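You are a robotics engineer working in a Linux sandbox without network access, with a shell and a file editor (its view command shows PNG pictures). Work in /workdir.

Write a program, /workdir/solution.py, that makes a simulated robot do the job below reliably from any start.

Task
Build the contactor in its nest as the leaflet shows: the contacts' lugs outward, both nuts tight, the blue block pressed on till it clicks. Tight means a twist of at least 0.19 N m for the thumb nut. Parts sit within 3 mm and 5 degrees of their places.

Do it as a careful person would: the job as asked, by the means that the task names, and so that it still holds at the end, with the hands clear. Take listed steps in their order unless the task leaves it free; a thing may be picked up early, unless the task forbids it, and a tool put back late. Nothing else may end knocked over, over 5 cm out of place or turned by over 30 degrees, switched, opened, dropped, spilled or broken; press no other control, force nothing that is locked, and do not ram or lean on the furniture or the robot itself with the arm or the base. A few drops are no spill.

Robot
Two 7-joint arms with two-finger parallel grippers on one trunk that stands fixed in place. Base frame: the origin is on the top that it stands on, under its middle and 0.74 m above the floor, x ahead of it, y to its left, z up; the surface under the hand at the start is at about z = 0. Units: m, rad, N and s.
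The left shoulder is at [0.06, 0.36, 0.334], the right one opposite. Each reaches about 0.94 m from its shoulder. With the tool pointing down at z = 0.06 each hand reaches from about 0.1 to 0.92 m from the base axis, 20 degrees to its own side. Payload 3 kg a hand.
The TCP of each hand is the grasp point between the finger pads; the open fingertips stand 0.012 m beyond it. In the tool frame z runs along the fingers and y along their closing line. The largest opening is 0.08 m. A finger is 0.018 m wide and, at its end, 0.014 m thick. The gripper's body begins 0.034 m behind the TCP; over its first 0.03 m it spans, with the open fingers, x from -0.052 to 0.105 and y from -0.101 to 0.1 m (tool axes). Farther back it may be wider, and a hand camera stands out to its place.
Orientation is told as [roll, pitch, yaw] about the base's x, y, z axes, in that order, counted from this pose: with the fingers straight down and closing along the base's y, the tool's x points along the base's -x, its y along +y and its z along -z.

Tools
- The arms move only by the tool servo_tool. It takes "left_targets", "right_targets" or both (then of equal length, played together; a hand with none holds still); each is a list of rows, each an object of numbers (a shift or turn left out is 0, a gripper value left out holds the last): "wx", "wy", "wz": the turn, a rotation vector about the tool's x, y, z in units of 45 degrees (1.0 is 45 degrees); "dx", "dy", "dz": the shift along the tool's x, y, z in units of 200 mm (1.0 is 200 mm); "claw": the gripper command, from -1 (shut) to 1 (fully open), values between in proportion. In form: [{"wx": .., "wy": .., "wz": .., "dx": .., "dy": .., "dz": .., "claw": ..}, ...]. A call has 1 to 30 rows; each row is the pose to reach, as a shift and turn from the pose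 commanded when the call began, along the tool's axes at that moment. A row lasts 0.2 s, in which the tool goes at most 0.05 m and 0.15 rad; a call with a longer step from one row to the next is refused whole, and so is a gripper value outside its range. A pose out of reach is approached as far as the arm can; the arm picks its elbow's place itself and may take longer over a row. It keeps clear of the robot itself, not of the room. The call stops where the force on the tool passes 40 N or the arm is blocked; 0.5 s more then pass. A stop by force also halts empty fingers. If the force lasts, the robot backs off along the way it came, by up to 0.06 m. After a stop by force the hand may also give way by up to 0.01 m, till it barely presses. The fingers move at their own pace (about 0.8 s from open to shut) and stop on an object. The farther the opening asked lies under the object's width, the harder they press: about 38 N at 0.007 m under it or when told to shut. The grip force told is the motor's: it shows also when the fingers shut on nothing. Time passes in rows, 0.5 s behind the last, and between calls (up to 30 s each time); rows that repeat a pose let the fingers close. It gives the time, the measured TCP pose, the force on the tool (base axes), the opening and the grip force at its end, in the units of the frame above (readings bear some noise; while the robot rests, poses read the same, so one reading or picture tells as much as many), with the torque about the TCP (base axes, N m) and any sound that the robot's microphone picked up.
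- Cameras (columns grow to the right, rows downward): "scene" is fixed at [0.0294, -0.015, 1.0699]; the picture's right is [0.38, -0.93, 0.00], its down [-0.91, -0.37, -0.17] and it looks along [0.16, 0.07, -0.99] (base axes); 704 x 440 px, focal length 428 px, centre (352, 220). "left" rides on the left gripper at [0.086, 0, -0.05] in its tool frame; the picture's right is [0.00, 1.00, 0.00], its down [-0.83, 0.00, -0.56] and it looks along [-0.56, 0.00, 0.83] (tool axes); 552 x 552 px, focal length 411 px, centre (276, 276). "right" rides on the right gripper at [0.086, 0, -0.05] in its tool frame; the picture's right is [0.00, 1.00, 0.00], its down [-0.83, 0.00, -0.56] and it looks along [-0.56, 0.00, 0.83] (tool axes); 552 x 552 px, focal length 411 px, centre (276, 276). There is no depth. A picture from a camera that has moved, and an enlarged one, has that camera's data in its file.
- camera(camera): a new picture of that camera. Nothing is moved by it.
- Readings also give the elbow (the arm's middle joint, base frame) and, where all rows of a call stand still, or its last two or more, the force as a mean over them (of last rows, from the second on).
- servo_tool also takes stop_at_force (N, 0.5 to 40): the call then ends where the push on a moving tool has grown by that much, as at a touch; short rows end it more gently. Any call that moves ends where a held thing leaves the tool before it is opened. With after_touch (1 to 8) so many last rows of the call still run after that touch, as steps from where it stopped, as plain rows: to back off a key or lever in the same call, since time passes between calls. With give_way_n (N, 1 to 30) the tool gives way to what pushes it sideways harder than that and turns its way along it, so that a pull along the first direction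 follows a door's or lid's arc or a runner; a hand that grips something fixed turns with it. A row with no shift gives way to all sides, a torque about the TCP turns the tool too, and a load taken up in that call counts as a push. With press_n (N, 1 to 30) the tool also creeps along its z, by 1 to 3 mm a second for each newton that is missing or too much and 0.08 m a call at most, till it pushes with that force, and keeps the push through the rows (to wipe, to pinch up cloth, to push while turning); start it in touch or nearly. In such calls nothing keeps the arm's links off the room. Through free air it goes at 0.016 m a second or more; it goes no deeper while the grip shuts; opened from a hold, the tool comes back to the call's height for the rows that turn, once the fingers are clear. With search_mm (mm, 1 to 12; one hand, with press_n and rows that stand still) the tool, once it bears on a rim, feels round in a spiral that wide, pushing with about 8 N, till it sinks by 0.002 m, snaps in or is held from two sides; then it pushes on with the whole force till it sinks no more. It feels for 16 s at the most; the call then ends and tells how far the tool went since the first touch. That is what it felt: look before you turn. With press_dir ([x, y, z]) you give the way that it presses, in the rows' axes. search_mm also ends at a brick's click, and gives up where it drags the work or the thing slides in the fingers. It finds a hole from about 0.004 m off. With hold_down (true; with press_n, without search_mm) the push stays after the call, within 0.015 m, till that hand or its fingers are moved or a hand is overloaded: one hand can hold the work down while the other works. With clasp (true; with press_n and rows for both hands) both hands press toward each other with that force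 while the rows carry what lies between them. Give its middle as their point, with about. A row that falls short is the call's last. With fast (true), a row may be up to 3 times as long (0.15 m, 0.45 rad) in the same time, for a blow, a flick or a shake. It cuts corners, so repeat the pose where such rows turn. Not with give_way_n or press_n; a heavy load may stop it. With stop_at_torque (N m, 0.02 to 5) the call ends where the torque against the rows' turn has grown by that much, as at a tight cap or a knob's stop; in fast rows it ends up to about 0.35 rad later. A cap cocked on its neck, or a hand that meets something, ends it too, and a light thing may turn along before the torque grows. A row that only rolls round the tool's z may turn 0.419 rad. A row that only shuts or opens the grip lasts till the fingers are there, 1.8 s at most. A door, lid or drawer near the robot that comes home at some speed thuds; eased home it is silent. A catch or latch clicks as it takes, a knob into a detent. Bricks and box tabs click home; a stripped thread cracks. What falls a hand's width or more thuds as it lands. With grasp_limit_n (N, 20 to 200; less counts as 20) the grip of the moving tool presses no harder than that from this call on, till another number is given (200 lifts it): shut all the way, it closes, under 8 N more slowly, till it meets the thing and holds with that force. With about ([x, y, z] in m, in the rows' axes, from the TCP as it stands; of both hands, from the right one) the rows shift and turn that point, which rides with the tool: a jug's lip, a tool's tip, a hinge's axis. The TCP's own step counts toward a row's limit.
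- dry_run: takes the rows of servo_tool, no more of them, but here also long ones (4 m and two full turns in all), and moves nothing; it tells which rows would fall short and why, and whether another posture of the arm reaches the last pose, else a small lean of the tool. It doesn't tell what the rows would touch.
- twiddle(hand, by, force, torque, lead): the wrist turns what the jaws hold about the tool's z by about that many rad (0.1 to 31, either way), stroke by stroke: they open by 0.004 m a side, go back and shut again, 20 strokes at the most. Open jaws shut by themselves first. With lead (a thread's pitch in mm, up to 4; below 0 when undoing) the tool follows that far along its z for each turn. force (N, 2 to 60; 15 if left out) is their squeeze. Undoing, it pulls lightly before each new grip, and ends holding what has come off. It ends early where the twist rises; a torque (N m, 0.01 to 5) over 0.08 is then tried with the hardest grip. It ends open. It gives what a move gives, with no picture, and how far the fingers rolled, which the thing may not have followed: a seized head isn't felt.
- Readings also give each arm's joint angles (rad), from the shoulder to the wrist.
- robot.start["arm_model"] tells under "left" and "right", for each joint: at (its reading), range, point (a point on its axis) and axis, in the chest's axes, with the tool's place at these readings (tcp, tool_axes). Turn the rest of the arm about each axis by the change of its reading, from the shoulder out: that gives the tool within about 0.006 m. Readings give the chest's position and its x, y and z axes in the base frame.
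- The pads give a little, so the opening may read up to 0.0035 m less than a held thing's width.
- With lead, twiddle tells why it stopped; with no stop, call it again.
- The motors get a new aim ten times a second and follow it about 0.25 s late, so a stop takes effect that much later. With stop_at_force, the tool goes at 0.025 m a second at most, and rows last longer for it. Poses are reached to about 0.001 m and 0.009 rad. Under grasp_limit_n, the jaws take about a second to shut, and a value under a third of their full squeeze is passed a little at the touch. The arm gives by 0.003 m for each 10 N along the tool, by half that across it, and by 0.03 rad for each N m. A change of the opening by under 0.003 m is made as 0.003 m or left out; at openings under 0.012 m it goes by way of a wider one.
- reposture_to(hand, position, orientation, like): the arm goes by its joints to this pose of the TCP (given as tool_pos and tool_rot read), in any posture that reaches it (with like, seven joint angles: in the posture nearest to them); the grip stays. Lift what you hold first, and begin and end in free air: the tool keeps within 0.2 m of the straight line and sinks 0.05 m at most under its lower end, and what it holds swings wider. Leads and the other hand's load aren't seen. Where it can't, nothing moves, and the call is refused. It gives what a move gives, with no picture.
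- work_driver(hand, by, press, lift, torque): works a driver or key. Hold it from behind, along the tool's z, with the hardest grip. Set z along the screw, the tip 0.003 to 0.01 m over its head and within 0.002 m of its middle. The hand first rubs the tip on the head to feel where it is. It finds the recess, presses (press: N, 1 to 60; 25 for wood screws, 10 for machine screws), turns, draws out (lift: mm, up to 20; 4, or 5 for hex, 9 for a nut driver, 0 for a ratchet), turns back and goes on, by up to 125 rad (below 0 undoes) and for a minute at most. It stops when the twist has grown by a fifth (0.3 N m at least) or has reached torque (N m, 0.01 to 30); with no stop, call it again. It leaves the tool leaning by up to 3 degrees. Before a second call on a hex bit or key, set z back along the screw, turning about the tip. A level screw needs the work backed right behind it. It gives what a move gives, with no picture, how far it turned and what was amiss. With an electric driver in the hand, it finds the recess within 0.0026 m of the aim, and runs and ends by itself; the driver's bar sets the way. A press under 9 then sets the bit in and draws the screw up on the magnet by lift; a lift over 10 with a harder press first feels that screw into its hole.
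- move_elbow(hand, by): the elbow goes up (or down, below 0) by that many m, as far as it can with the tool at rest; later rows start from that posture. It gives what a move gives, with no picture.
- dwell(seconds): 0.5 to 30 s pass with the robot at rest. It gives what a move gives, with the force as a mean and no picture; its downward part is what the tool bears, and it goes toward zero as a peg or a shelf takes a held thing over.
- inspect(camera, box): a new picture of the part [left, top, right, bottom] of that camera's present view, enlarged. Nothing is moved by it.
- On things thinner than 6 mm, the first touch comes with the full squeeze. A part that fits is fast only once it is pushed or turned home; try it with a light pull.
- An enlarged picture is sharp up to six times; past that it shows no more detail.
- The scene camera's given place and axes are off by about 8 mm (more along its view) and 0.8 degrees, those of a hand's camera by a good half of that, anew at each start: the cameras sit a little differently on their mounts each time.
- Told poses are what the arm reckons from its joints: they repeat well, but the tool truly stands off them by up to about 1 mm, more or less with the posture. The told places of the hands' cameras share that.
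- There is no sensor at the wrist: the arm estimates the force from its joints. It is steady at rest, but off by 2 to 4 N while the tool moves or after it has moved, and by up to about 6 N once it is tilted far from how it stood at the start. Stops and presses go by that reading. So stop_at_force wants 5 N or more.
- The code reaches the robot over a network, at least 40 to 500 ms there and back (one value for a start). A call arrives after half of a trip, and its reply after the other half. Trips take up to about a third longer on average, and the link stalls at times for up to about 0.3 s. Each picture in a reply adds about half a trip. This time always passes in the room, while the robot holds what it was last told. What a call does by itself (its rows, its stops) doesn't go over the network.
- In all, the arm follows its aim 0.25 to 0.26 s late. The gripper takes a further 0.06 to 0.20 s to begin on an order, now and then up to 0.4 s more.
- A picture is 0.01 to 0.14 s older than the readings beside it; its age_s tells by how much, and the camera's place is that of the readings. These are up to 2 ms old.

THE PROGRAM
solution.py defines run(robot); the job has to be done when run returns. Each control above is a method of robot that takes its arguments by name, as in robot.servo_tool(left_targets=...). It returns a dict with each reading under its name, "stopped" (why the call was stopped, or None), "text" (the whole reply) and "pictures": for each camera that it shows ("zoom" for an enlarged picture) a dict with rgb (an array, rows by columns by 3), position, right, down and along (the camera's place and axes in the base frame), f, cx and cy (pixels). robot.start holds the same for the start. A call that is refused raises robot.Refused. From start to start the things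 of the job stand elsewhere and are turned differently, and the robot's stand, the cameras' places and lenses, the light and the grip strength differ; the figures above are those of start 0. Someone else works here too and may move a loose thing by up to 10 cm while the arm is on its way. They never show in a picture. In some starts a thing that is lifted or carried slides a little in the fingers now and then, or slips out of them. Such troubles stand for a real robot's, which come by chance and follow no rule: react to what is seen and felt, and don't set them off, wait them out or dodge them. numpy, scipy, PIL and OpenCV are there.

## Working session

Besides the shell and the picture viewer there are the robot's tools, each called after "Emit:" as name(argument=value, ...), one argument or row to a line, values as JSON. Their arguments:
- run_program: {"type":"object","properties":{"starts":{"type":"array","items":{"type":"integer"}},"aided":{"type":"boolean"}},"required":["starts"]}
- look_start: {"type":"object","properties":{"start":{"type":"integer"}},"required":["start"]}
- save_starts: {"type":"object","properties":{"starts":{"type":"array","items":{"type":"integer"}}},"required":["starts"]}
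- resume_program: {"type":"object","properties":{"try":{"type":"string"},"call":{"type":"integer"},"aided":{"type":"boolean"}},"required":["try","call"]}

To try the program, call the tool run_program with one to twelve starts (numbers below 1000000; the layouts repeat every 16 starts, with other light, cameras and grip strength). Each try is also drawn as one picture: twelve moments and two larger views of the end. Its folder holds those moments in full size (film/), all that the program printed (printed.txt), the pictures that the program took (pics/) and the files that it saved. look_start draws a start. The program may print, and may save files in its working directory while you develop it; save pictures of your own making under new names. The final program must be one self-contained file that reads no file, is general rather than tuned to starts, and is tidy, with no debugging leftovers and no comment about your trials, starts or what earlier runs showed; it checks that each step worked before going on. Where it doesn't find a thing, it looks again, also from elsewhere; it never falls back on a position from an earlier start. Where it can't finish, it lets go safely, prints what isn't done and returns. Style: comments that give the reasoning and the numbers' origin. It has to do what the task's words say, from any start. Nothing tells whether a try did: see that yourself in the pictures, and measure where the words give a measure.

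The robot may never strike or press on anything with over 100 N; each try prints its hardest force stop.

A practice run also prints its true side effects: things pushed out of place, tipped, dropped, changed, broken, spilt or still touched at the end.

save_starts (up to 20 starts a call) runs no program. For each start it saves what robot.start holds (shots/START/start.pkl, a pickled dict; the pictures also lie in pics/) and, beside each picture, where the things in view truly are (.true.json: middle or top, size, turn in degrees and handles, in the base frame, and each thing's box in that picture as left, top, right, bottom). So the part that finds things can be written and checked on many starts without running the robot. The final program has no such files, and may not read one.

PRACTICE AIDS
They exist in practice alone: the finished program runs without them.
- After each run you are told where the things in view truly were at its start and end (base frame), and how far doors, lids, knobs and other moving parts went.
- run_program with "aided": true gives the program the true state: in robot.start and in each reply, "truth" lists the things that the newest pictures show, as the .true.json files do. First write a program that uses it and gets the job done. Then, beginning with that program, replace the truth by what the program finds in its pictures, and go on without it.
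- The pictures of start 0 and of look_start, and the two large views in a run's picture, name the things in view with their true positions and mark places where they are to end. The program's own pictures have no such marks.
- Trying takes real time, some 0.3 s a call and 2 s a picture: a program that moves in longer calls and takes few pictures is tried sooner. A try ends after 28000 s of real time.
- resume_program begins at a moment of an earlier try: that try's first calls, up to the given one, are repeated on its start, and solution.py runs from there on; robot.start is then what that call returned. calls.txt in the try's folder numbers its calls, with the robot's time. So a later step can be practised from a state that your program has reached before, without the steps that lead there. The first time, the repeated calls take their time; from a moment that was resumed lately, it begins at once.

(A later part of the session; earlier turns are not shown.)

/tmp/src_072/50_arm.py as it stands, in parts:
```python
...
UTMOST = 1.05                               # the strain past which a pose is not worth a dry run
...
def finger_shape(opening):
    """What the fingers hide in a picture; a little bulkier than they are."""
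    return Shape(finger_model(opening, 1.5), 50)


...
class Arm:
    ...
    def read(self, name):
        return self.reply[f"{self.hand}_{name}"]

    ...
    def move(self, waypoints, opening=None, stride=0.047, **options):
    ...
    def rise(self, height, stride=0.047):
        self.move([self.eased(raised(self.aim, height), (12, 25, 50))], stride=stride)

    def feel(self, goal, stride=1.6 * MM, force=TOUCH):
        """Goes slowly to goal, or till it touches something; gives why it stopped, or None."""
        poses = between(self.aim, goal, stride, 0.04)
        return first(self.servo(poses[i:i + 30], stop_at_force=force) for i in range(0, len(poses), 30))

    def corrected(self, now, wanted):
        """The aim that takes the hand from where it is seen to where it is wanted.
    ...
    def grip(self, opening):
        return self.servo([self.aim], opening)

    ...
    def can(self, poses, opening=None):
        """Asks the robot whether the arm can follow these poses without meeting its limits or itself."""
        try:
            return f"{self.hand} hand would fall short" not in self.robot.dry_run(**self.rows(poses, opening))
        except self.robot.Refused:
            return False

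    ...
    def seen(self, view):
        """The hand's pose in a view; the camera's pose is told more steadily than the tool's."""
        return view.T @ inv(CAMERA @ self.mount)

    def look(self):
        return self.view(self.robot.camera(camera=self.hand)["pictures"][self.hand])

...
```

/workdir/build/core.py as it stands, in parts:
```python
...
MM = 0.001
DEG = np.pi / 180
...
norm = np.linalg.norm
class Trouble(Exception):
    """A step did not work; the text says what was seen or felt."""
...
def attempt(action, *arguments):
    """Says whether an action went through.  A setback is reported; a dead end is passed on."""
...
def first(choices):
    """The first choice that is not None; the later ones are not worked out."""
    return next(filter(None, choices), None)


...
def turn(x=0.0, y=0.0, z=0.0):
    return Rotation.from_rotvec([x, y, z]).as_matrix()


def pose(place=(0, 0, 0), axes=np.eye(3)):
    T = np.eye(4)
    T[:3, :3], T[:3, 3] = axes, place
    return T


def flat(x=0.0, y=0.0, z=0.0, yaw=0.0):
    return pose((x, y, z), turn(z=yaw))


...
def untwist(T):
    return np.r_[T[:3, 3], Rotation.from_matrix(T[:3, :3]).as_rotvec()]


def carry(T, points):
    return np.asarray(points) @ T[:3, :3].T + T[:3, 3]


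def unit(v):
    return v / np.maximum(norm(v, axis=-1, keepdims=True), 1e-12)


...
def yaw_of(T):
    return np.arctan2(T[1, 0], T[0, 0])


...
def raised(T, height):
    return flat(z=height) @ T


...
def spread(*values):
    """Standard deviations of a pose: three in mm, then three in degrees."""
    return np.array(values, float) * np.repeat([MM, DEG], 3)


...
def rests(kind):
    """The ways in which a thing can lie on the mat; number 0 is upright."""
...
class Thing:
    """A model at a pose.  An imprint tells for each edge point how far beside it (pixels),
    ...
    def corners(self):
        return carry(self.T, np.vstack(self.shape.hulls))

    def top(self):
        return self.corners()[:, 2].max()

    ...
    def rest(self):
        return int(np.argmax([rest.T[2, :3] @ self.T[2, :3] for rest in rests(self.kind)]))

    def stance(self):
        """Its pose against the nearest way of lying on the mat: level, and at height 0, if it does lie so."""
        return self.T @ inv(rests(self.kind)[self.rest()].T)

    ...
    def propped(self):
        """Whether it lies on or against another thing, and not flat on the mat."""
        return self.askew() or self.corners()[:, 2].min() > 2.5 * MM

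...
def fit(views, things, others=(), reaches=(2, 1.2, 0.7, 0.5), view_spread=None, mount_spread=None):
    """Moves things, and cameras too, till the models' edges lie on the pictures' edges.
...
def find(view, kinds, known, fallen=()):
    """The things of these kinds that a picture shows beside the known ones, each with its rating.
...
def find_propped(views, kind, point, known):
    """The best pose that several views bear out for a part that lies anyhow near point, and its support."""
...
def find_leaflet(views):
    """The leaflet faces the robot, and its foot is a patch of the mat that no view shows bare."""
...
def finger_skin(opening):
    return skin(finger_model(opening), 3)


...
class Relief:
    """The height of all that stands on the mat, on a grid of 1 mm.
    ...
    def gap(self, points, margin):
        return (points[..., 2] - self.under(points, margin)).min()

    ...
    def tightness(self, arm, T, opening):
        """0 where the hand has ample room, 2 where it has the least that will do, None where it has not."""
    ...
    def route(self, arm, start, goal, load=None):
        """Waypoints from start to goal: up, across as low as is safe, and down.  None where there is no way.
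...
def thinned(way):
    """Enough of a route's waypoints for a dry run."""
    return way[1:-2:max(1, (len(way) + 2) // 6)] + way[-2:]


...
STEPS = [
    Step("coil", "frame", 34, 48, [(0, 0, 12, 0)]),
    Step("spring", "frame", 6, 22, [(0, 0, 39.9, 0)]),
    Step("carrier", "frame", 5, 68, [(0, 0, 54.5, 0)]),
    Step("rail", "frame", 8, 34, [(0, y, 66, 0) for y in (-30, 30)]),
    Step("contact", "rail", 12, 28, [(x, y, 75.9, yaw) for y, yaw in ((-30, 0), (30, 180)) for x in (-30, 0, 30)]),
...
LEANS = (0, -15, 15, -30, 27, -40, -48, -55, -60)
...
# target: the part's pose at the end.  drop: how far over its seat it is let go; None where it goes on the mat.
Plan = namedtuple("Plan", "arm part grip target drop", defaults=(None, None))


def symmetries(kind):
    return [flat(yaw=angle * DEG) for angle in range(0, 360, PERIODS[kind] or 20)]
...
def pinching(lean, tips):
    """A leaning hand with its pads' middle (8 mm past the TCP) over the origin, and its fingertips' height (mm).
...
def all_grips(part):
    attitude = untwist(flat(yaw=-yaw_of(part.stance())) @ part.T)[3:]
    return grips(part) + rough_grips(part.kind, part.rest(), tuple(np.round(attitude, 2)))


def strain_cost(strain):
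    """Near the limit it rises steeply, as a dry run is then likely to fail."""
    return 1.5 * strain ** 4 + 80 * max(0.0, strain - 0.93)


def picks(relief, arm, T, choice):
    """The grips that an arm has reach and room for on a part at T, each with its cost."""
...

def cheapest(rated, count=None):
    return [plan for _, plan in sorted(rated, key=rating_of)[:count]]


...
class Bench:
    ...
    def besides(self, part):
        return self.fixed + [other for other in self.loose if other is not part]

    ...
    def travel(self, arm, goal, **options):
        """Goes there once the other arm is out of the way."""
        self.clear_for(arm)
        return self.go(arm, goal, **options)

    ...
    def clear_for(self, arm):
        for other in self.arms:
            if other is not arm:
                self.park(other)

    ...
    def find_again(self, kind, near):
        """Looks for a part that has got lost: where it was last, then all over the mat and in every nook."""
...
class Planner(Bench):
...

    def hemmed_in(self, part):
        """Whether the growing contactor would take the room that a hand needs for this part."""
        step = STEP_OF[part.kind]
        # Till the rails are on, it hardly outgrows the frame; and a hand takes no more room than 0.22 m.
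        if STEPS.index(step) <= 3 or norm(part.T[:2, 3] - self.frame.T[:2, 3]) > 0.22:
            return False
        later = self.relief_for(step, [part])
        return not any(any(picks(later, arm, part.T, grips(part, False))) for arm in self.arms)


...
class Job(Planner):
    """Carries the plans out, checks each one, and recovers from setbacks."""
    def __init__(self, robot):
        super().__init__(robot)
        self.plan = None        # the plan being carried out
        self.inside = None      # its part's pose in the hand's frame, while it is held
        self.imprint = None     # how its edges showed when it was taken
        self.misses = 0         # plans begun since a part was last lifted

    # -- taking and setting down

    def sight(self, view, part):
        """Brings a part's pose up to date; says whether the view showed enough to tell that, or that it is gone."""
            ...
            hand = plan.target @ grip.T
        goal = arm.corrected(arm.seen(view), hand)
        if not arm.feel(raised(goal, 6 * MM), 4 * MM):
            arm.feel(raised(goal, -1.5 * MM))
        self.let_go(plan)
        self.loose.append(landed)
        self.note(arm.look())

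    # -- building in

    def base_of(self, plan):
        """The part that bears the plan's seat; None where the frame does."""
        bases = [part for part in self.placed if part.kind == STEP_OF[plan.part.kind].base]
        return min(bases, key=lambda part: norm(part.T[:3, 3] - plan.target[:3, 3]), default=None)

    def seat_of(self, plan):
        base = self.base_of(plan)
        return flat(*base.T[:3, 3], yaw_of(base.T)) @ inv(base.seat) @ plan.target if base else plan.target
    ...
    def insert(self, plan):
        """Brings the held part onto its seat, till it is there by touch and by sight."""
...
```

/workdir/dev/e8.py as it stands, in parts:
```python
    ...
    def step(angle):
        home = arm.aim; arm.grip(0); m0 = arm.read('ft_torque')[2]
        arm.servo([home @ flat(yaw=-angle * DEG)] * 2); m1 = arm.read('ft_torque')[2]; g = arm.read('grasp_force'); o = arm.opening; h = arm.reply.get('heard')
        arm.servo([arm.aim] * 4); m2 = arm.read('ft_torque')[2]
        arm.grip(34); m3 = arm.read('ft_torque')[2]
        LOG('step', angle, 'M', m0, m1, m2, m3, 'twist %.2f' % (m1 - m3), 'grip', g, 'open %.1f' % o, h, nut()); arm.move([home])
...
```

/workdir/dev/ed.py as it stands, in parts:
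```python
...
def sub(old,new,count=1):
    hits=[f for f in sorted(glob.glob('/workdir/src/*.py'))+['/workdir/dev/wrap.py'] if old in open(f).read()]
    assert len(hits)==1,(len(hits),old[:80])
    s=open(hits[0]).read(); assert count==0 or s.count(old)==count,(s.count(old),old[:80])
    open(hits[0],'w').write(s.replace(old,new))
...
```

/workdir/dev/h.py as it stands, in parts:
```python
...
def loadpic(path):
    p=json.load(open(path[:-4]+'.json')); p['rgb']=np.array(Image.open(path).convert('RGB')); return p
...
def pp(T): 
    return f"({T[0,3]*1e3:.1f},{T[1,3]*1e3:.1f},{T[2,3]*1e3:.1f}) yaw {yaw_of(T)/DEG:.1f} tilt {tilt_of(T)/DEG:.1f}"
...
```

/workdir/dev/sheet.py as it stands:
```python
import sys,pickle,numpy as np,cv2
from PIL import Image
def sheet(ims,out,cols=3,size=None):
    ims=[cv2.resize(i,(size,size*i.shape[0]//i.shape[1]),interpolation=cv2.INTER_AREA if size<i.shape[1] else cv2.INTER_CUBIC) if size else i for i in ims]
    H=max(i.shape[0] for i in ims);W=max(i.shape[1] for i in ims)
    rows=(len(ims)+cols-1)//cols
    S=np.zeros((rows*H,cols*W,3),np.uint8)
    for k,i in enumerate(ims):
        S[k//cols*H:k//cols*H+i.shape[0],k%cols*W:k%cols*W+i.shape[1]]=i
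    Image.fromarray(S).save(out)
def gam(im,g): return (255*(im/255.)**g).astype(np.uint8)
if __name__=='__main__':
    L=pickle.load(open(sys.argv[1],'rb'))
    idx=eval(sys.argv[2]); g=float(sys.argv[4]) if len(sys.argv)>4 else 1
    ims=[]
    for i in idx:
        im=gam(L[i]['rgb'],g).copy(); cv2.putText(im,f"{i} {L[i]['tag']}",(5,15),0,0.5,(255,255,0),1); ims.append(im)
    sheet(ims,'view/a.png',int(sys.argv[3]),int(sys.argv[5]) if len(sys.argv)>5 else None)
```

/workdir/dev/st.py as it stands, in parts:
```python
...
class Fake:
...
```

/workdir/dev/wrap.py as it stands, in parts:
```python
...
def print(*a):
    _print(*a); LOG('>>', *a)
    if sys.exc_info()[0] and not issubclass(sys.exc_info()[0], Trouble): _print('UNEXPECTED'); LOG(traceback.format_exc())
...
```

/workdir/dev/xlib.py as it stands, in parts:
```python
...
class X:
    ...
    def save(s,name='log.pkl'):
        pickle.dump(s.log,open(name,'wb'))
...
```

```bash
cd /workdir && cat dev/h.py dev/st.py | head -120; python3 -c "
from PIL import Image
ims=[Image.open(f'runs/072_start161/pics/{n}_left.png').convert('RGB') for n in (559,562,565)]
W=Image.new('RGB',(552*3,552))
for i,m in enumerate(ims): W.paste(m,(552*i,0))
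W.save('/tmp/v161.png')"
```

```text
# dev helper: loads the current sources
import glob,sys,pickle,json,time,os
sys.path.insert(0,'/workdir/dev')
for _f in sorted(glob.glob('/workdir/src/*.py')): exec(compile(open(_f).read(),_f,'exec'))
from sheet import sheet,gam
from PIL import Image
np.set_printoptions(precision=3,suppress=True,linewidth=200)
def loadpic(path):
    p=json.load(open(path[:-4]+'.json')); p['rgb']=np.array(Image.open(path).convert('RGB')); return p
def draw(view,things,others=(),im=None,k=1,col=(255,0,255)):
    if im is None: im=cv2.resize(gam(view.rgb,0.7),None,fx=k,fy=k,interpolation=cv2.INTER_CUBIC)
    for t in things:
        keep=view.visible(t,[*things,*others])
        if len(keep):
            px=view.measure(t,keep,1)[1]
            for p in ((px+0.5)*k-0.5).round().astype(int):
                if 0<=p[0]<im.shape[1] and 0<=p[1]<im.shape[0]: im[p[1],p[0]]=col
    return im
def pp(T): 
    return f"({T[0,3]*1e3:.1f},{T[1,3]*1e3:.1f},{T[2,3]*1e3:.1f}) yaw {yaw_of(T)/DEG:.1f} tilt {tilt_of(T)/DEG:.1f}"
def recview(run,r):
    fs=sorted(glob.glob(f'{run}/pics/*.png'),key=lambda f:int(os.path.basename(f).split('_')[0]))
    c=[loadpic(fs[i]) for i in (r['pic'],r['pic']-2,r['pic']-3) if 0<=i<len(fs)]
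    v=View(min(c,key=lambda p:norm(np.array(p['position'])-r['T'][:3,3]))); v.T=r['T']
    v.fingers=[Thing('fingers',r['fingers'],None,finger_shape(round(r['opening'])))]; return v
def f6(T): return ' '.join(f'{v:.1f}' for v in untwist(T) / spread(1, 1, 1, 1, 1, 1))
# loads a checkpoint into a Job without a robot
exec(open('/workdir/dev/h.py').read())
class Fake:
    class Refused(Exception): pass
    start=pickle.load(open('/workdir/shots/0/start.pkl','rb'))
def state(run,call):
    j=Job(Fake()); s=pickle.load(open(f'/workdir/runs/{run}/state/{call}.pkl','rb'))
    for a,d in zip(j.arms,s['arms']): a.__dict__.update(d)
    def thing(d):
        t=Thing(d['kind'],d['T']); t.__dict__.update(d); return t
    for k in ('frame','nest','leaflet'): setattr(j,k,thing(s[k][0]))
    for k in ('loose','placed'): setattr(j,k,[thing(d) for d in s[k]])
    return j
```

View /tmp/v161.png

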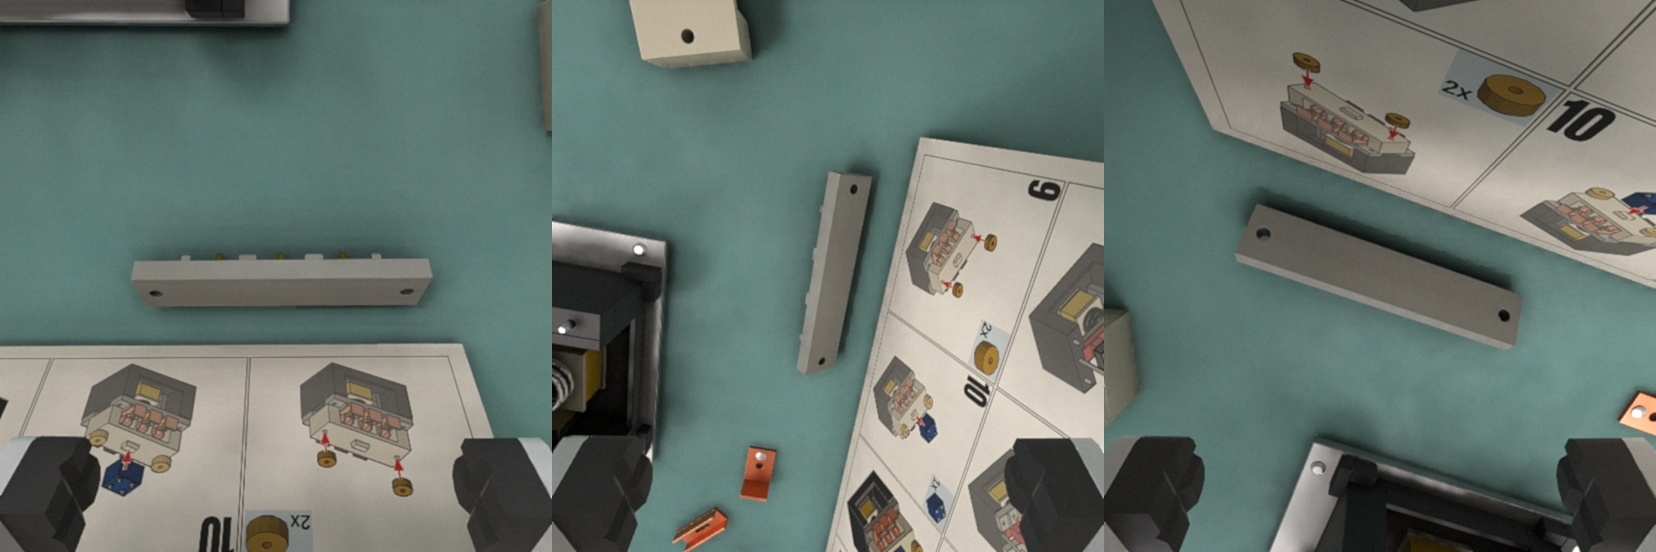

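```bash
cd /workdir && sed -n 500,635p src/90_job.py && sed -n 95,264p src/50_arm.py
```

```text
        if kind == "block":
            self.press(plan)
        self.let_go(plan)
        if not self.check(plan, True):
            raise (DeadEnd if kind in FASTENED else Trouble)(f"the {kind} is not to be seen sitting in its place")

    # -- the order of work

    def carry_out(self, plan):
        self.plan = plan
        self.misses += 1
        if self.approach(plan):
            self.grasp(plan)
            if plan.drop is None:
                self.set_down(plan)
            else:
                self.build_in(plan)
        else:
            self.failures[plan.arm, plan.grip.T.tobytes()] += 0.3
        self.plan = None

    def put_back(self):
        """Sets the held part down on the nearest free spot."""
        arm, kind, relief = self.plan.arm, self.plan.part.kind, self.relief()
        spots = free_spots(relief, kind, arm.aim[:3, 3], self.shunned)
        rated = ((cost, plan) for cost, _, plan in set_downs(relief, self.plan, spots))
        for plan in cheapest(itertools.islice(rated, 60)):
            way = relief.route(arm, arm.aim, offer(plan), self.load())
            if way and arm.can([*thinned(way), plan.target @ plan.grip.T]):
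                return self.set_down(plan)
        self.park(arm, self.load())     # from its plain posture, the arm may do better at the next try
        raise Trouble(f"there is no spot to set the {kind} down")

    def back_off(self):
        """Takes the hand up clear after a setback; fingers that hold nothing open first."""
        arm = self.plan.arm
        if not self.gripping():
            self.inside = None
            arm.grip(max(arm.opening, release(self.plan.grip)))
        if not attempt(arm.rise, max(0.0, (0.17 if self.at_frame(arm.aim[:3, 3]) else 0.07) - arm.aim[2, 3]), 0.01):
            self.park(arm, self.load())

    def recover(self):
        """Frees the hand after a setback, and finds the part again."""
        plan, arm, place = self.plan, self.plan.arm, self.plan.arm.aim[:3, 3]
        self.failures[arm, plan.grip.T.tobytes()] += 1
        if self.misses:
            self.shunned.append((plan.part.T[:3, 3], 0.07))
        over_seat = self.inside is not None and plan.drop is not None and norm((arm.aim - offer(plan))[:2, 3]) < 0.03
        self.back_off()
        if self.gripping():
            self.put_back()
        elif not (over_seat and self.check(plan, plan.part.kind not in FASTENED)):
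            self.loose = [part for part in self.loose if part is not plan.part]
            self.find_again(plan.part.kind, place)
        self.plan = None

    def next_plan(self, step):
        """The next thing to do toward a step: to build a part in, to fetch one nearer, or to make room."""
        for arm in self.arms:
            swing, _, roll, *_ = np.abs(arm.read("joint angles"))
            if swing > 2 or roll > 1.3:     # the elbow has drifted aside
                self.park(arm)
        vanished, self.vanished = self.vanished, {}
        for kind, place in vanished.items():
            if kind in self.missing():      # wherever it is now, no hand must come down on it
                self.find_again(kind, place)
        if not any(part.kind == step.kind for part in self.loose) and not self.search([step.kind], STATIONS):
            self.find_again(step.kind, self.frame.middle())
        # First to go are parts that lie on others, and those that the contactor will hem in.
        plan = self.freeing_plan([part for part in self.loose if part.propped() and part.kind != step.kind])
        if not plan and not self.placed:
            plan = first(self.fetch_plan(part, grips) for part in self.loose if self.hemmed_in(part))
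        parts = [part for part in self.loose if part.kind == step.kind]
        if not parts:
            raise DeadEnd(f"no further {step.kind} is to be seen")
        parts = [part for part in parts if part.propped()] or parts
        if not plan and self.misses > 2:    # something hinders the way from here, so a part is moved elsewhere
            plan = self.freeing_plan(parts)
        plan = plan or self.seating_plan(parts) or self.freeing_plan(parts)
        if not plan:        # they are looked for anew, in case they were misjudged
            self.loose = [part for part in self.loose if part not in parts]
            self.find_again(step.kind, parts[0].middle())
            raise Trouble(f"no {step.kind} can be taken from where it lies")
        return plan

    def advance(self, step):
        if self.plan:       # the last one was broken off
            self.recover()
        else:
            self.carry_out(self.next_plan(step))

    def add_part(self, step):
        """Works till one more part of this step sits."""
        count, setbacks = len(self.placed), 0
        for _ in range(40):
            setbacks += not attempt(self.advance, step)
            if len(self.placed) > count:
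                return
            if setbacks > 7:
                break
        raise Trouble(f"no further {step.kind} could be built in")

    def work(self):
        if not any(attempt(self.take_stock) for _ in range(3)):
            raise Trouble("the bench could not be surveyed")
        for step in STEPS:
            while self.open_seats(step):
                self.add_part(step)

    def withdraw(self):
        """Leaves nothing in the fingers, and takes both hands clear."""
        if self.plan:
            with suppress(*SETBACKS):
                self.back_off()
                if self.gripping():
                    self.put_back()
        if self.gripping():     # it found no free spot: the part is lowered till it rests, where the hand is
            with suppress(*SETBACKS):
                self.plan.arm.feel(raised(self.plan.arm.aim, -self.plan.arm.aim[2, 3]), 5 * MM)
            with suppress(*SETBACKS):
                self.plan.arm.grip(release(self.plan.grip))
        for arm in self.arms:
            with suppress(*SETBACKS):
                self.park(arm)


def run(robot):
    job = Job(robot)
    try:
        job.work()
        print("The contactor is built.")
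    except Trouble as trouble:
        left = ", ".join(f"{count} x {kind}" for kind, count in job.wanted().items())
        print(f"Not finished: {trouble}.  Not built in: {left}.")
    job.withdraw()
        self.call("servo_tool", **self.rows(poses, opening), **options)
        self.parked = False
        self.sounds.append(str(self.reply.get("heard")))
        stopped, short = self.reply["stopped"], "out of reach" in self.reply["text"]
        self.aim = self.told() if stopped or short else poses[-1]
        if short and not stopped and self.miss(poses[-1]) > 5:
            raise OutOfReach(f"the {self.hand} arm fell short of its aim")
        return stopped

    def miss(self, T):
        """How far the hand is off a pose, in mm; 0.6 degrees count as one."""
        step = untwist(inv(T) @ self.told())
        return max(norm(step[:3]) / MM, norm(step[3:]) / (0.6 * DEG))

    def move(self, waypoints, opening=None, stride=0.047, **options):
        poses = [T for a, b in zip([self.aim, *waypoints], waypoints) for T in between(a, b, stride)]
        poses.append(poses[-1])         # a row to settle in, as a picture often follows
        while poses:
            # A call takes 30 rows; far from its first pose their turns grow, and one over 0.15 rad is refused.
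            fitting = norm(np.diff(self.steps(poses[:30])[:, 3:], axis=0), axis=1) < 0.149
            count = int(np.cumprod(fitting).sum())
            stopped, poses = self.servo(poses[:count], opening, **options), poses[count:]
            if stopped:
                raise Trouble(f"the {self.hand} arm stopped on its way: {stopped}")
        if self.miss(self.aim) > 1.7:       # it lags where a joint has far to go
            self.servo([self.aim] * 5)

    def creep(self, waypoints):
        """Moves slowly, where the hand comes close to things; a bump ends the move."""
        self.move(waypoints, stride=0.01, stop_at_force=2 * TOUCH)

    def eased(self, goal, drifts):
        """Where the robot itself is in the way of a goal, moves it away by the least of these drifts that will do."""
        if off_pillars(goal[None], BULK)[0] >= 0.08:
            return goal
        place = goal[:2, 3]
        away = unit(place - min(PILLARS[:, :2], key=lambda pillar: norm(place - pillar)))
        goals = (flat(*drift * MM * away) @ goal for drift in (0, *drifts))
        return next((T for T in goals if self.can(between(self.aim, T, 0.02))), goal)

    def rise(self, height, stride=0.047):
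        self.move([self.eased(raised(self.aim, height), (12, 25, 50))], stride=stride)

    def feel(self, goal, stride=1.6 * MM, force=TOUCH):
        """Goes slowly to goal, or till it touches something; gives why it stopped, or None."""
        poses = between(self.aim, goal, stride, 0.04)
        return first(self.servo(poses[i:i + 30], stop_at_force=force) for i in range(0, len(poses), 30))

    def corrected(self, now, wanted):
        """The aim that takes the hand from where it is seen to where it is wanted.

        The motors' aims lie on a grid of 1 mm and half a degree, so only whole steps tell truly.
        """
        shift = np.round((wanted[:3, 3] - now[:3, 3]) / MM) * MM
        swing = np.round(untwist(wanted @ inv(now))[3:] / (0.5 * DEG)) * 0.5 * DEG
        return pose(self.aim[:3, 3] + shift, turn(*swing) @ self.aim[:3, :3])

    def grip(self, opening):
        return self.servo([self.aim], opening)

    def push(self, force):
        """Presses down, and eases off again by as much as the arm gave: 0.3 mm for each newton."""
        resting = self.read("wrist_force")[2]
        self.servo([self.aim] * 15, press_n=force)
        self.aim = self.told()
        self.servo([raised(self.aim, max(0.0, self.read("wrist_force")[2] - resting) * 0.3 * MM)] * 3)
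        self.aim = self.told()

    def clicked(self):
        return any(word in sound for sound in self.sounds for word in ("snap", "click"))

    def grope(self):
        """Feels round for the way on, with a light push, where a held part bears on a rim."""
        self.servo([self.aim] * 3, press_n=8, search_mm=2)
        self.aim = self.told()

    def screw(self, angle, torque, squeeze):
        """Turns a nut on an M5 stud (pitch 0.8 mm); says whether the twist rose to this torque."""
        self.call("twiddle", hand=self.hand, by=angle, force=squeeze, torque=torque, lead=np.copysign(0.8, angle))
        self.aim, stopped = self.told(), str(self.reply["stopped"])
        if "blocked" in stopped:
            raise Trouble(f"the {self.hand} arm stopped twisting: {stopped}")
        return "rose to the torque" in stopped

    def can(self, poses, opening=None):
        """Asks the robot whether the arm can follow these poses without meeting its limits or itself."""
        try:
            return f"{self.hand} hand would fall short" not in self.robot.dry_run(**self.rows(poses, opening))
        except self.robot.Refused:
            return False

    def unwind(self):
        """Takes the arm home by its joints, to its plain posture, so that its elbow cannot drift from job to job."""
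        if self.aim[2, 3] < ALOFT - 0.01:
            self.rise(ALOFT - self.aim[2, 3])
        self.call("reposture_to", hand=self.hand, position=self.home[:3, 3].tolist(), orientation=[0, 0, 0],
                  like=[-0.03, -0.45, 0, 1.6, 0, 1.99, -0.05])
        self.aim, self.parked = self.told(), not self.reply["stopped"]
        if not self.parked:
            raise Trouble(f"the {self.hand} arm stopped on its way home: {self.reply['stopped']}")

    def view(self, picture):
        view = View(picture, self.mount, self.gains)
        view.arm = self
        view.fingers = [Thing("fingers", self.seen(view), shape=finger_shape(round(self.opening)))]
        return view

    def seen(self, view):
        """The hand's pose in a view; the camera's pose is told more steadily than the tool's."""
        return view.T @ inv(CAMERA @ self.mount)

    def look(self):
        return self.view(self.robot.camera(camera=self.hand)["pictures"][self.hand])

    def look_closely(self):
        """The whole view at twice the size, put together from its enlarged quarters."""
        tiles = [[self.robot.inspect(camera=self.hand, box=[x, y, x + 276, y + 276])["pictures"]["zoom"]
                  for x in (0, 276)] for y in (0, 276)]
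        return self.view({**tiles[0][0], "rgb": np.vstack([np.hstack([tile["rgb"] for tile in row]) for row in tiles])})

    def wrists(self, poses):
        """Where the wrist joint is for these poses, and the last joint's angle from the middle of its range.

        By the arm's model the joint is 0.207 m up the hand and 0.088 m to its side.
        """
        ahead, up, place = poses[:, :3, 0], poses[:, :3, 2], poses[:, :3, 3]
        inward = unit(np.cross(up, np.cross(self.shoulder - place, up)))
        roll = self.side * np.arctan2((np.cross(inward, ahead) * up).sum(1), (inward * ahead).sum(1))
        return place + 0.207 * up + 0.088 * inward, wrap(roll + 0.785)

    def undersides(self, poses):
        """Points 70 mm under the middle of the wrist and of the forearm, which bulges some 80 mm to its side."""
        wrists = self.wrists(poses)[0]
        upward = unit(self.shoulder + (0, 0, 0.35) - wrists)
        across = unit(np.cross(poses[:, :3, 2], wrists - poses[:, :3, 3]))
        middles = np.array([wrists + a * across + b * upward for a in span(2, 0.04) for b in (0, 0.06, 0.12)])
        return middles - (0, 0, 0.07)

    def housings(self, poses):
        """The middles (x, y) of the wrist's housings.  They are 60 mm in radius; the last is 0.25 m up the hand."""
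        return np.vstack([self.undersides(poses)[..., :2], [poses[:, :2] @ (0, 0, 0.25, 1)]])

    def off_wall(self, poses):
        """For each pose, how far the hand and the wrist keep within the bound."""
        housings = self.housings(poses)[..., 0].max(0) + 0.06
        return self.bound - np.maximum(housings, (poses[:, 0, :3] @ BULK.T).max(1) + poses[:, 0, 3])

    def off_partner(self, poses):
        """For each pose, how far the wrist keeps from the other arm's shoulder; a dry run leaves no margin there.

        With that arm at home, its housings stand out 75 mm to either side.  The two radii make 120 mm; but in a
        reach across, the elbow stays out in front, and takes the wrist some 20 mm farther off than reckoned.
        """
        apart = abs(self.housings(poses) - self.shoulder[:2] * (1, -1)) - (0, 0.075)
        return norm(np.maximum(apart, 0), axis=2).min(0) - 0.1

    def strain(self, poses):
        """How near each pose is to the arm's limits, or to the robot itself: 0 is easy, 1 is hard, UTMOST the limit.

        By the arm's model the wrist is 0.19 to 0.72 m from the shoulder, and rolls 2.86 rad either way.
        """
        poses = np.array(poses)
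        wrists, roll = self.wrists(poses)
        stretch = abs(norm(wrists - self.shoulder, axis=1) - 0.456) / 0.25
        # The robot keeps a forearm 75 mm from the post's axis.
        forearms = wrists[:, :2] + SHARES[::2, None] * (self.shoulder - wrists)[:, :2]
        room = np.min([off_pillars(poses, BULK), self.off_partner(poses), norm(forearms, axis=2).min(0) - 0.075], 0)
        return np.max([stretch, abs(roll) / 2.75, 1 - room / 0.2 + 0.05 * (room < 0)], axis=0)
```

```bash
cd /workdir && grep -n "class Thing" -A62 src/30_vision.py src/25_shapes.py src/20_models.py | cut -d- -f3- | head -90; grep -n "def find_leaflet" -A12 src/40_finding.py; grep -n "^def find(" -A10 src/40_finding.py; grep -n "def rests" -A8 src/*.py; grep -n "^PALM" -B2 -A4 src/*.py; for f in runs/072_start161/pics/0[01]*; do echo -n "$(basename $f) "; done | sed 's/[^ ]*json //g'
```

```text
src/30_vision.py:3:class Thing:
    """A model at a pose.  An imprint tells for each edge point how far beside it (pixels),
    and how clearly, an earlier picture from the same side showed its edge."""

    def __init__(self, kind, T, imprint=None, shape=None):
        self.kind, self.T, self.imprint, self.shape = kind, T, imprint, shape or SHAPES[kind]

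    def corners(self):
        return carry(self.T, np.vstack(self.shape.hulls))

    def top(self):
        return self.corners()[:, 2].max()

    def middle(self):
        return carry(self.T, self.shape.middle)

    def rest(self):
        return int(np.argmax([rest.T[2, :3] @ self.T[2, :3] for rest in rests(self.kind)]))

    def stance(self):
        """Its pose against the nearest way of lying on the mat: level, and at height 0, if it does lie so."""
        return self.T @ inv(rests(self.kind)[self.rest()].T)

    def askew(self):
        return tilt_of(self.stance()) > 5 * DEG

    def propped(self):
        """Whether it lies on or against another thing, and not flat on the mat."""
        return self.askew() or self.corners()[:, 2].min() > 2.5 * MM

    def freedom(self, slide, rise, spin):
        """The spread of its pose as it lies on the mat: it may slide and spin, but hardly rise or tilt."""
        up = abs(self.T[2, :3])
        spin *= bool(PERIODS[self.kind] or up[2] < 0.9)
        return spread(*(slide + (rise - slide) * up), *(spin * up))


class View:
    """A picture, the camera's pose as told, and (T) its pose as best known."""

    def __init__(self, picture, mount=np.eye(4), gains=1.0):
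        axes = np.array([picture["right"], picture["down"], picture["along"]]).T
        self.told = pose(picture["position"], Rotation.from_matrix(axes).as_matrix())
        self.T = self.told @ mount
        self.rgb, self.gains, self.f = picture["rgb"], gains, picture["f"]
        self.centre = np.array([picture["cx"], picture["cy"]]) - 0.5
        self.size = np.array(self.rgb.shape[1::-1])
        self.fingers, self.accounted = [], None
        # The root lifts the edges of the black frame; the blur calms the grain.
        self.image = cv2.GaussianBlur(np.sqrt(self.rgb.astype(np.float32) / 255), (0, 0), 0.9)

    @cached_property
    def tint(self):
        rgb = cv2.GaussianBlur(np.float32(self.rgb * self.gains), (0, 0), 1) + 6
        return np.log(rgb[..., ::2] / rgb[..., 1:2])

    @cached_property
    def grain(self):
        """The edges' directions, as doubled angles, so that it does not matter which side is the brighter."""
        dx, dy = (cv2.Sobel(self.image, cv2.CV_32F, *order, scale=0.25) for order in ((1, 0), (0, 1)))
        field = np.dstack([(dx * dx - dy * dy).sum(2), (2 * dx * dy).sum(2)])
        return field / ((dx * dx + dy * dy).sum(2, keepdims=True) + 0.04 ** 2)

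325:def find_leaflet(views):
326-    """The leaflet faces the robot, and its foot is a patch of the mat that no view shows bare."""
327-    cell, origin = 3 * MM, np.array([0.3, -0.8])
328-    x, y = np.meshgrid(origin[0] + cell * np.arange(220), origin[1] + cell * np.arange(534))
329-    seen = np.array([cv2.remap(evidence(view, []), np.float32(view.project(np.dstack([x, y, 0 * x]))), None,
330-                               cv2.INTER_NEAREST) for view in views])
331-    signs = np.where(seen.min(0) < 0, -1, seen.max(0))
332-    found = []
333-    for yaw in np.arange(60, 121, 2) * DEG:
334-        inner, band, corner = stencil([carry(flat(yaw=yaw), SHAPES["leaflet"].hulls[0])[:, :2] / cell], 5)
335-        score, place = best_match(signs, inner, band)
336-        found.append((score, flat(*(origin + (place - corner) * cell), 0, yaw)))
337-    score, T = max(found, key=rating_of)
146:def find(view, kinds, known, fallen=()):
147-    """The things of these kinds that a picture shows beside the known ones, each with its rating.
148-
149-    Kinds named in fallen may lie any way up.
150-    """
151-    signs, found = evidence(view, known), []
152-    count, labels = cv2.connectedComponents(cv2.morphologyEx(np.uint8(signs > 0), cv2.MORPH_OPEN, disc(2)))
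153-    choice = [(kind, rest.T) for kind in kinds for rest in rests(kind)[:None if kind in fallen else 1]]
154-    for label in range(1, count):
155-        for _ in range(3):      # things that overlap in the picture make one blob
156-            rating, best = identify(view, signs, np.argwhere((labels == label) & (signs > 0))[:, ::-1], choice, known)
src/25_shapes.py:42:def rests(kind):
src/25_shapes.py-43-    """The ways in which a thing can lie on the mat; number 0 is upright."""
src/25_shapes.py-44-    found = [Rest(np.eye(4), None, None, None, 0)]
src/25_shapes.py-45-    for axis, angles, point, width in FALLS.get(kind, ()):
src/25_shapes.py-46-        for angle in angles:
src/25_shapes.py-47-            T, back = grounded(kind, turn(*axis * angle * DEG)), len(found) - 1 if angle > 90 else 0
src/25_shapes.py-48-            found.append(Rest(T, axis, carry(T, np.array(point) * MM) / MM, width, back))
src/25_shapes.py-49-    return found
src/25_shapes.py-50-
src/50_arm.py-18-# Points all over the hand: a few to keep off the pillars, and many (without the fingers) to keep off the things.
src/50_arm.py-19-BULK = np.vstack([skin(palm_model() + finger_model(30), 30), flange_points(84, 105, 135, 15)])
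src/50_arm.py:20:PALM = np.vstack([skin(palm_model(), 8), flange_points(84, 105, 125, 10), flange_points(110, 135, 250, 10)])
src/50_arm.py-21-
src/50_arm.py-22-
src/50_arm.py-23-@lru_cache(None)
src/50_arm.py-24-def finger_shape(opening):
000_left.png 000_right.png 000_scene.png 006_left.png 007_right.png 012_zoom.png 013_zoom.png 014_zoom.png 015_zoom.png 018_zoom.png 019_zoom.png 
```

```bash
cd /workdir && grep -n "^TOUCH\|^WIDE\|^UTMOST" src/*.py; grep -n "def rows" -A14 src/50_arm.py; grep -n "def first\|def attempt" -A9 src/*.py | cut -d- -f3- ; cat > /tmp/e1.py <<'EOF'
import sys; sys.path.insert(0,'/workdir/dev')
from ed import *
sub('''Plan = namedtuple("Plan", "arm part grip target drop", defaults=(None, None))
''','''Plan = namedtuple("Plan", "arm part grip target drop", defaults=(None, None))
# start: the pose of the shut fingers behind the part.  stroke: how they then move.
Shove = namedtuple("Shove", "arm part start stroke")
''')
sub('''def cheapest(rated, count=None):
''','''def behind(part, heading):
    """Poses of the shut fingers, 4 mm clear of a part, from which they can push its middle this way; with costs."""
    alone, middle = Relief([part]), flat(*part.middle()[:2], 0, heading)
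    for roll, lean in itertools.product(range(0, 360, 90), LEANS):
        hand, lowest = pinching(lean, 3.5)
        if lowest * MM < part.top() - 6 * MM:       # else the tips might ride over it
            starts = (middle @ flat(-back * MM, yaw=roll * DEG) @ hand for back in range(10, 200, 2))
            yield abs(lean) / 20, next(T for T in starts if alone.gap(carry(T, finger_skin(0)), 4) > 0)


def cheapest(rated, count=None):
''')
sub('''    def hemmed_in(self, part):
''','''    def shoves(self, part, relief):
        """The ways to push a part along the mat to where a hand has room for it, each with its cost."""
        without, points, choice = Relief(self.besides(part)), carry(part.T, part.shape.points), all_grips(part)
        bounds = max(0.35, norm(part.middle()[:2] - (0.3, 0)))      # so far round that point, there is sure to be mat
        for heading in yaw_of(part.stance()) + np.arange(0, 360, 45) * DEG:
            ahead, starts = turn(z=heading)[:, 0], list(behind(part, heading))
            for length in (0.06, 0.1, 0.14):
                steps = np.arange(0.01, length + 0.005, 0.01)[:, None] * ahead
                if without.gap(points + steps[:, None], 0) < -3 * MM or norm((part.middle() + steps[-1])[:2] - (0.3, 0)) > bounds:
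                    break
                # It is judged 20 mm short of the end, as the part may lag or swerve.
                worth = min((cost for arm in self.arms
                             for cost, _ in picks(without, arm, pose(steps[-3]) @ part.T, choice)), default=None)
                for arm, (cost, start) in itertools.product(self.arms, starts if worth is not None else ()):
                    hands = [pose(step) @ start for step in steps]
                    rooms = [relief.tightness(arm, start, 0), *(without.tightness(arm, T, 0) for T in hands)]
                    strain = arm.strain([start, *hands]).max()
                    if None not in rooms and strain <= UTMOST:
                        yield worth + cost + max(rooms) + strain_cost(strain), Shove(arm, part, start, steps[-1])

    def shoving_plan(self, part):
        """A push that brings out a part which lies too close to a fixed thing for any grip."""
        if part.corners()[:, 2].min() > 2.5 * MM:       # it does not lie on the mat
            return None
        relief = self.relief()
        for shove in cheapest(self.shoves(part, relief), 30):
            self.clear_for(shove.arm)
            there = relief.route(shove.arm, shove.arm.aim, raised(shove.start, 0.06))
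            if there and shove.arm.can([*thinned(there), shove.start, pose(shove.stroke) @ shove.start], 0):
                return shove
        return None

    def hemmed_in(self, part):
''')
sub('''                if without.gap(points + steps[:, None], 0) < -3 * MM or norm((part.middle() + steps[-1])[:2] - (0.3, 0)) > bounds:
''','''                if (without.gap(points + steps[:, None], 0) < -3 * MM
                        or norm((part.middle() + steps[-1])[:2] - (0.3, 0)) > bounds):
''')
sub('''        self.misses = 0         # plans begun since a part was last lifted
''','''        self.misses = 0         # plans begun since a part was last lifted
        self.stalls = 0         # times in a row that no plan was found
''')
sub('''    # -- building in
''','''    def shove(self, arm, part, start, stroke):
        """Pushes a part along the mat with the shut fingers, after a look; a touch on anything firm ends it."""
        middle = part.middle()
        if not self.travel(arm, raised(start, 0.06), opening=0):
            raise Trouble(f"no clear way to the {part.kind}")
        view = arm.look()
        self.sight(view, part)
        if part not in self.loose or norm(part.middle() - middle) > 5 * MM:
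            raise Trouble(f"the {part.kind} does not lie where it lay")
        start = arm.corrected(arm.seen(view), flat(*(part.middle() - middle)[:2]) @ start)
        try:
            if not arm.feel(start, 4 * MM):
                arm.feel(pose(stroke) @ start, 4 * MM)
                part.T = flat(*(arm.aim - start)[:2, 3]) @ part.T
                arm.feel(pose(-4 * MM * unit(stroke)) @ arm.aim)
        finally:
            arm.rise(0.06, 0.015)

    # -- building in
''')
sub('''        if not plan:        # they are looked for anew, in case they were misjudged
            self.loose = [part for part in self.loose if part not in parts]
            self.find_again(step.kind, parts[0].middle())
''','''        self.stalls = 0 if plan else self.stalls + 1
        if not plan:        # they are looked for anew, in case they were misjudged; if that is no help, pushed out
            shove = self.stalls > 1 and first(map(self.shoving_plan, parts))
            if shove:
                attempt(self.shove, *shove)
            self.loose = [part for part in self.loose if part not in parts]
            self.find_again(step.kind, (shove.part if shove else parts[0]).middle())
''')
EOF
python3 /tmp/e1.py
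cat > /tmp/t161.py <<'EOF'
exec(open('/workdir/dev/st.py').read())
run='/workdir/runs/072_start161'
j=Job(Fake())
zs=sorted(glob.glob(run+'/pics/*_zoom.png'),key=lambda f:int(os.path.basename(f).split('_')[0]))[:16]
views=[]
for k in range(4):
    t=[loadpic(f) for f in zs[4*k:4*k+4]]
    views.append(j.arms[k//2].view({**t[0],"rgb":np.vstack([np.hstack([a['rgb'] for a in t[:2]]),np.hstack([a['rgb'] for a in t[2:]])])}))
    views[-1].fingers[0].shape=finger_shape(80)
j.leaflet=find_leaflet(views); fit(views,{j.leaflet:spread(4,4,0,0,0,1.5)},reaches=(8,6,4,3)); print('leaflet',pp(j.leaflet.T))
F=flat(0.3,0,0,-90*DEG); j.frame,j.nest=Thing('frame',F),Thing('nest',F)
for st in STEPS[:4]:
    x,y,z,a=st.seats[0]; t=Thing(st.kind,F@flat(x*MM,y*MM,z*MM,a*DEG)); t.seat=t.T; j.placed.append(t)
for k,x,y,a in (('bridge',.398,-.153,138),('contact',.438,-.08,0),('chute',.353,.263,106),('contact',.288,-.133,110),('block',.455,-.2,0)):
    j.loose.append(Thing(k,flat(x,y,0,a*DEG)))
vs=[j.arms[0].view(loadpic(f'{run}/pics/{n}_left.png')) for n in (559,562,565)]
for v in vs:
    print([(round(r,2),pp(t.T),t.rest()) for r,t in find(v,['rail'],j.fixed+j.loose,{'rail'})])
s,part=find_propped(vs,'rail',np.array([.46,.09,.01]),j.fixed+j.loose); print(s,pp(part.T),part.rest(),part.propped(),part.middle(),part.corners()[:,2].min())
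if not part.propped(): part.T = flat(*part.stance()[:2, 3], 0, yaw_of(part.stance())) @ rests('rail')[part.rest()].T
j.loose.append(part)
for a in j.arms: a.bound=0.75
pickle.dump((part.T,j.leaflet.T),open('/tmp/p161.pkl','wb'))
t=time.time(); rel=j.relief(); print(len(all_grips(part)),[len(list(picks(rel,a,part.T,all_grips(part)))) for a in j.arms])
L=sorted(j.shoves(part,rel),key=rating_of); print(len(L),time.time()-t)
for c,s in L[:14]: print(round(c,1),s.arm.hand,pp(s.start),np.round(untwist(flat(yaw=-yaw_of(s.start))@s.start)[3:]/DEG),s.stroke)
EOF
time python3 /tmp/t161.py
```

```text
src/50_arm.py:9:WIDE = 80       # the jaws' largest opening; all openings are in mm
src/50_arm.py:11:TOUCH = 6
src/50_arm.py:16:UTMOST = 1.05                               # the strain past which a pose is not worth a dry run
79:    def rows(self, poses, opening=None):
80-        """The fingers wait for three rows, as a way begins by rising clear."""
81-        rows = [dict(zip(ROW_NAMES, step.tolist())) for step in self.steps(poses)[1:] / ROW_UNITS]
82-        if opening is not None:
83-            for row in rows[min(3, len(rows) - 1):]:
84-                row["claw"] = float(np.clip(2 * opening / WIDE - 1, -1, 1))
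85-        return {f"{self.hand}_targets": rows}
86-
87-    def call(self, tool, **arguments):
88-        try:
89-            self.reply = getattr(self.robot, tool)(**arguments)
90-        except self.robot.Refused as refusal:
91-            raise Trouble(f"the {self.hand} arm refused {tool}: {refusal}") from refusal
92-
93-    def servo(self, poses, opening=None, **options):
src/10_geometry.py:44:def attempt(action, *arguments):
    """Says whether an action went through.  A setback is reported; a dead end is passed on."""
    try:
        action(*arguments)
    except DeadEnd:
        raise
    except SETBACKS as trouble:
        print("Setback:", trouble)
        return False
    return True

src/10_geometry.py:60:def first(choices):
    """The first choice that is not None; the later ones are not worked out."""
    return next(filter(None, choices), None)


# ---------------------------------------------------------------- geometry

def turn(x=0.0, y=0.0, z=0.0):
    return Rotation.from_rotvec([x, y, z]).as_matrix()

leaflet (600.7,-30.7,-0.0) yaw 89.7 tilt 0.0
[(np.float64(0.36), '(469.5,98.1,-0.0) yaw 91.1 tilt 0.0', 0)]
[(np.float64(0.34), '(466.6,87.6,0.0) yaw 91.5 tilt 0.0', 0)]
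[]
0.4539676173634813 (469.3,89.6,25.3) yaw -88.2 tilt 145.0 1 True [0.464 0.09  0.017] 0.005262171428270637
289 [0, 0]
16 11.163666009902954
8.7 left (460.5,185.6,15.5) yaw -178.2 tilt 0.0 [ 0.  0. -0.] [ 0.002 -0.06  -0.   ]
8.9 right (460.5,185.6,15.5) yaw -178.2 tilt 0.0 [ 0.  0. -0.] [ 0.002 -0.06  -0.   ]
9.7 left (460.5,185.6,15.5) yaw -178.2 tilt 0.0 [ 0.  0. -0.] [ 0.003 -0.1   -0.   ]
9.8 left (466.6,-8.3,15.5) yaw -178.2 tilt 0.0 [ 0.  0. -0.] [-0.003  0.1    0.   ]
9.8 left (466.6,-8.3,15.5) yaw -178.2 tilt 0.0 [ 0.  0. -0.] [-0.004  0.14   0.   ]
9.8 right (466.6,-8.3,15.5) yaw -178.2 tilt 0.0 [ 0.  0. -0.] [-0.003  0.1    0.   ]
9.8 right (466.6,-8.3,15.5) yaw -178.2 tilt 0.0 [ 0.  0. -0.] [-0.002  0.06   0.   ]
9.8 left (466.6,-8.3,15.5) yaw -178.2 tilt 0.0 [ 0.  0. -0.] [-0.002  0.06   0.   ]
9.8 right (466.6,-8.3,15.5) yaw -178.2 tilt 0.0 [ 0.  0. -0.] [-0.004  0.14   0.   ]
9.8 right (460.5,185.6,15.5) yaw -178.2 tilt 0.0 [ 0.  0. -0.] [ 0.003 -0.1   -0.   ]
10.5 left (460.5,185.6,15.5) yaw -178.2 tilt 0.0 [ 0.  0. -0.] [ 0.004 -0.14  -0.   ]
10.6 right (460.5,185.6,15.5) yaw -178.2 tilt 0.0 [ 0.  0. -0.] [ 0.004 -0.14  -0.   ]
11.3 left (456.5,185.4,18.4) yaw 1.8 tilt 30.0 [ -0. -30.   0.] [ 0.003 -0.1   -0.   ]
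11.3 left (456.5,185.4,18.4) yaw 1.8 tilt 30.0 [ -0. -30.   0.] [ 0.002 -0.06  -0.   ]
real	0m47.276s
user	0m47.791s
sys	0m0.960s
```

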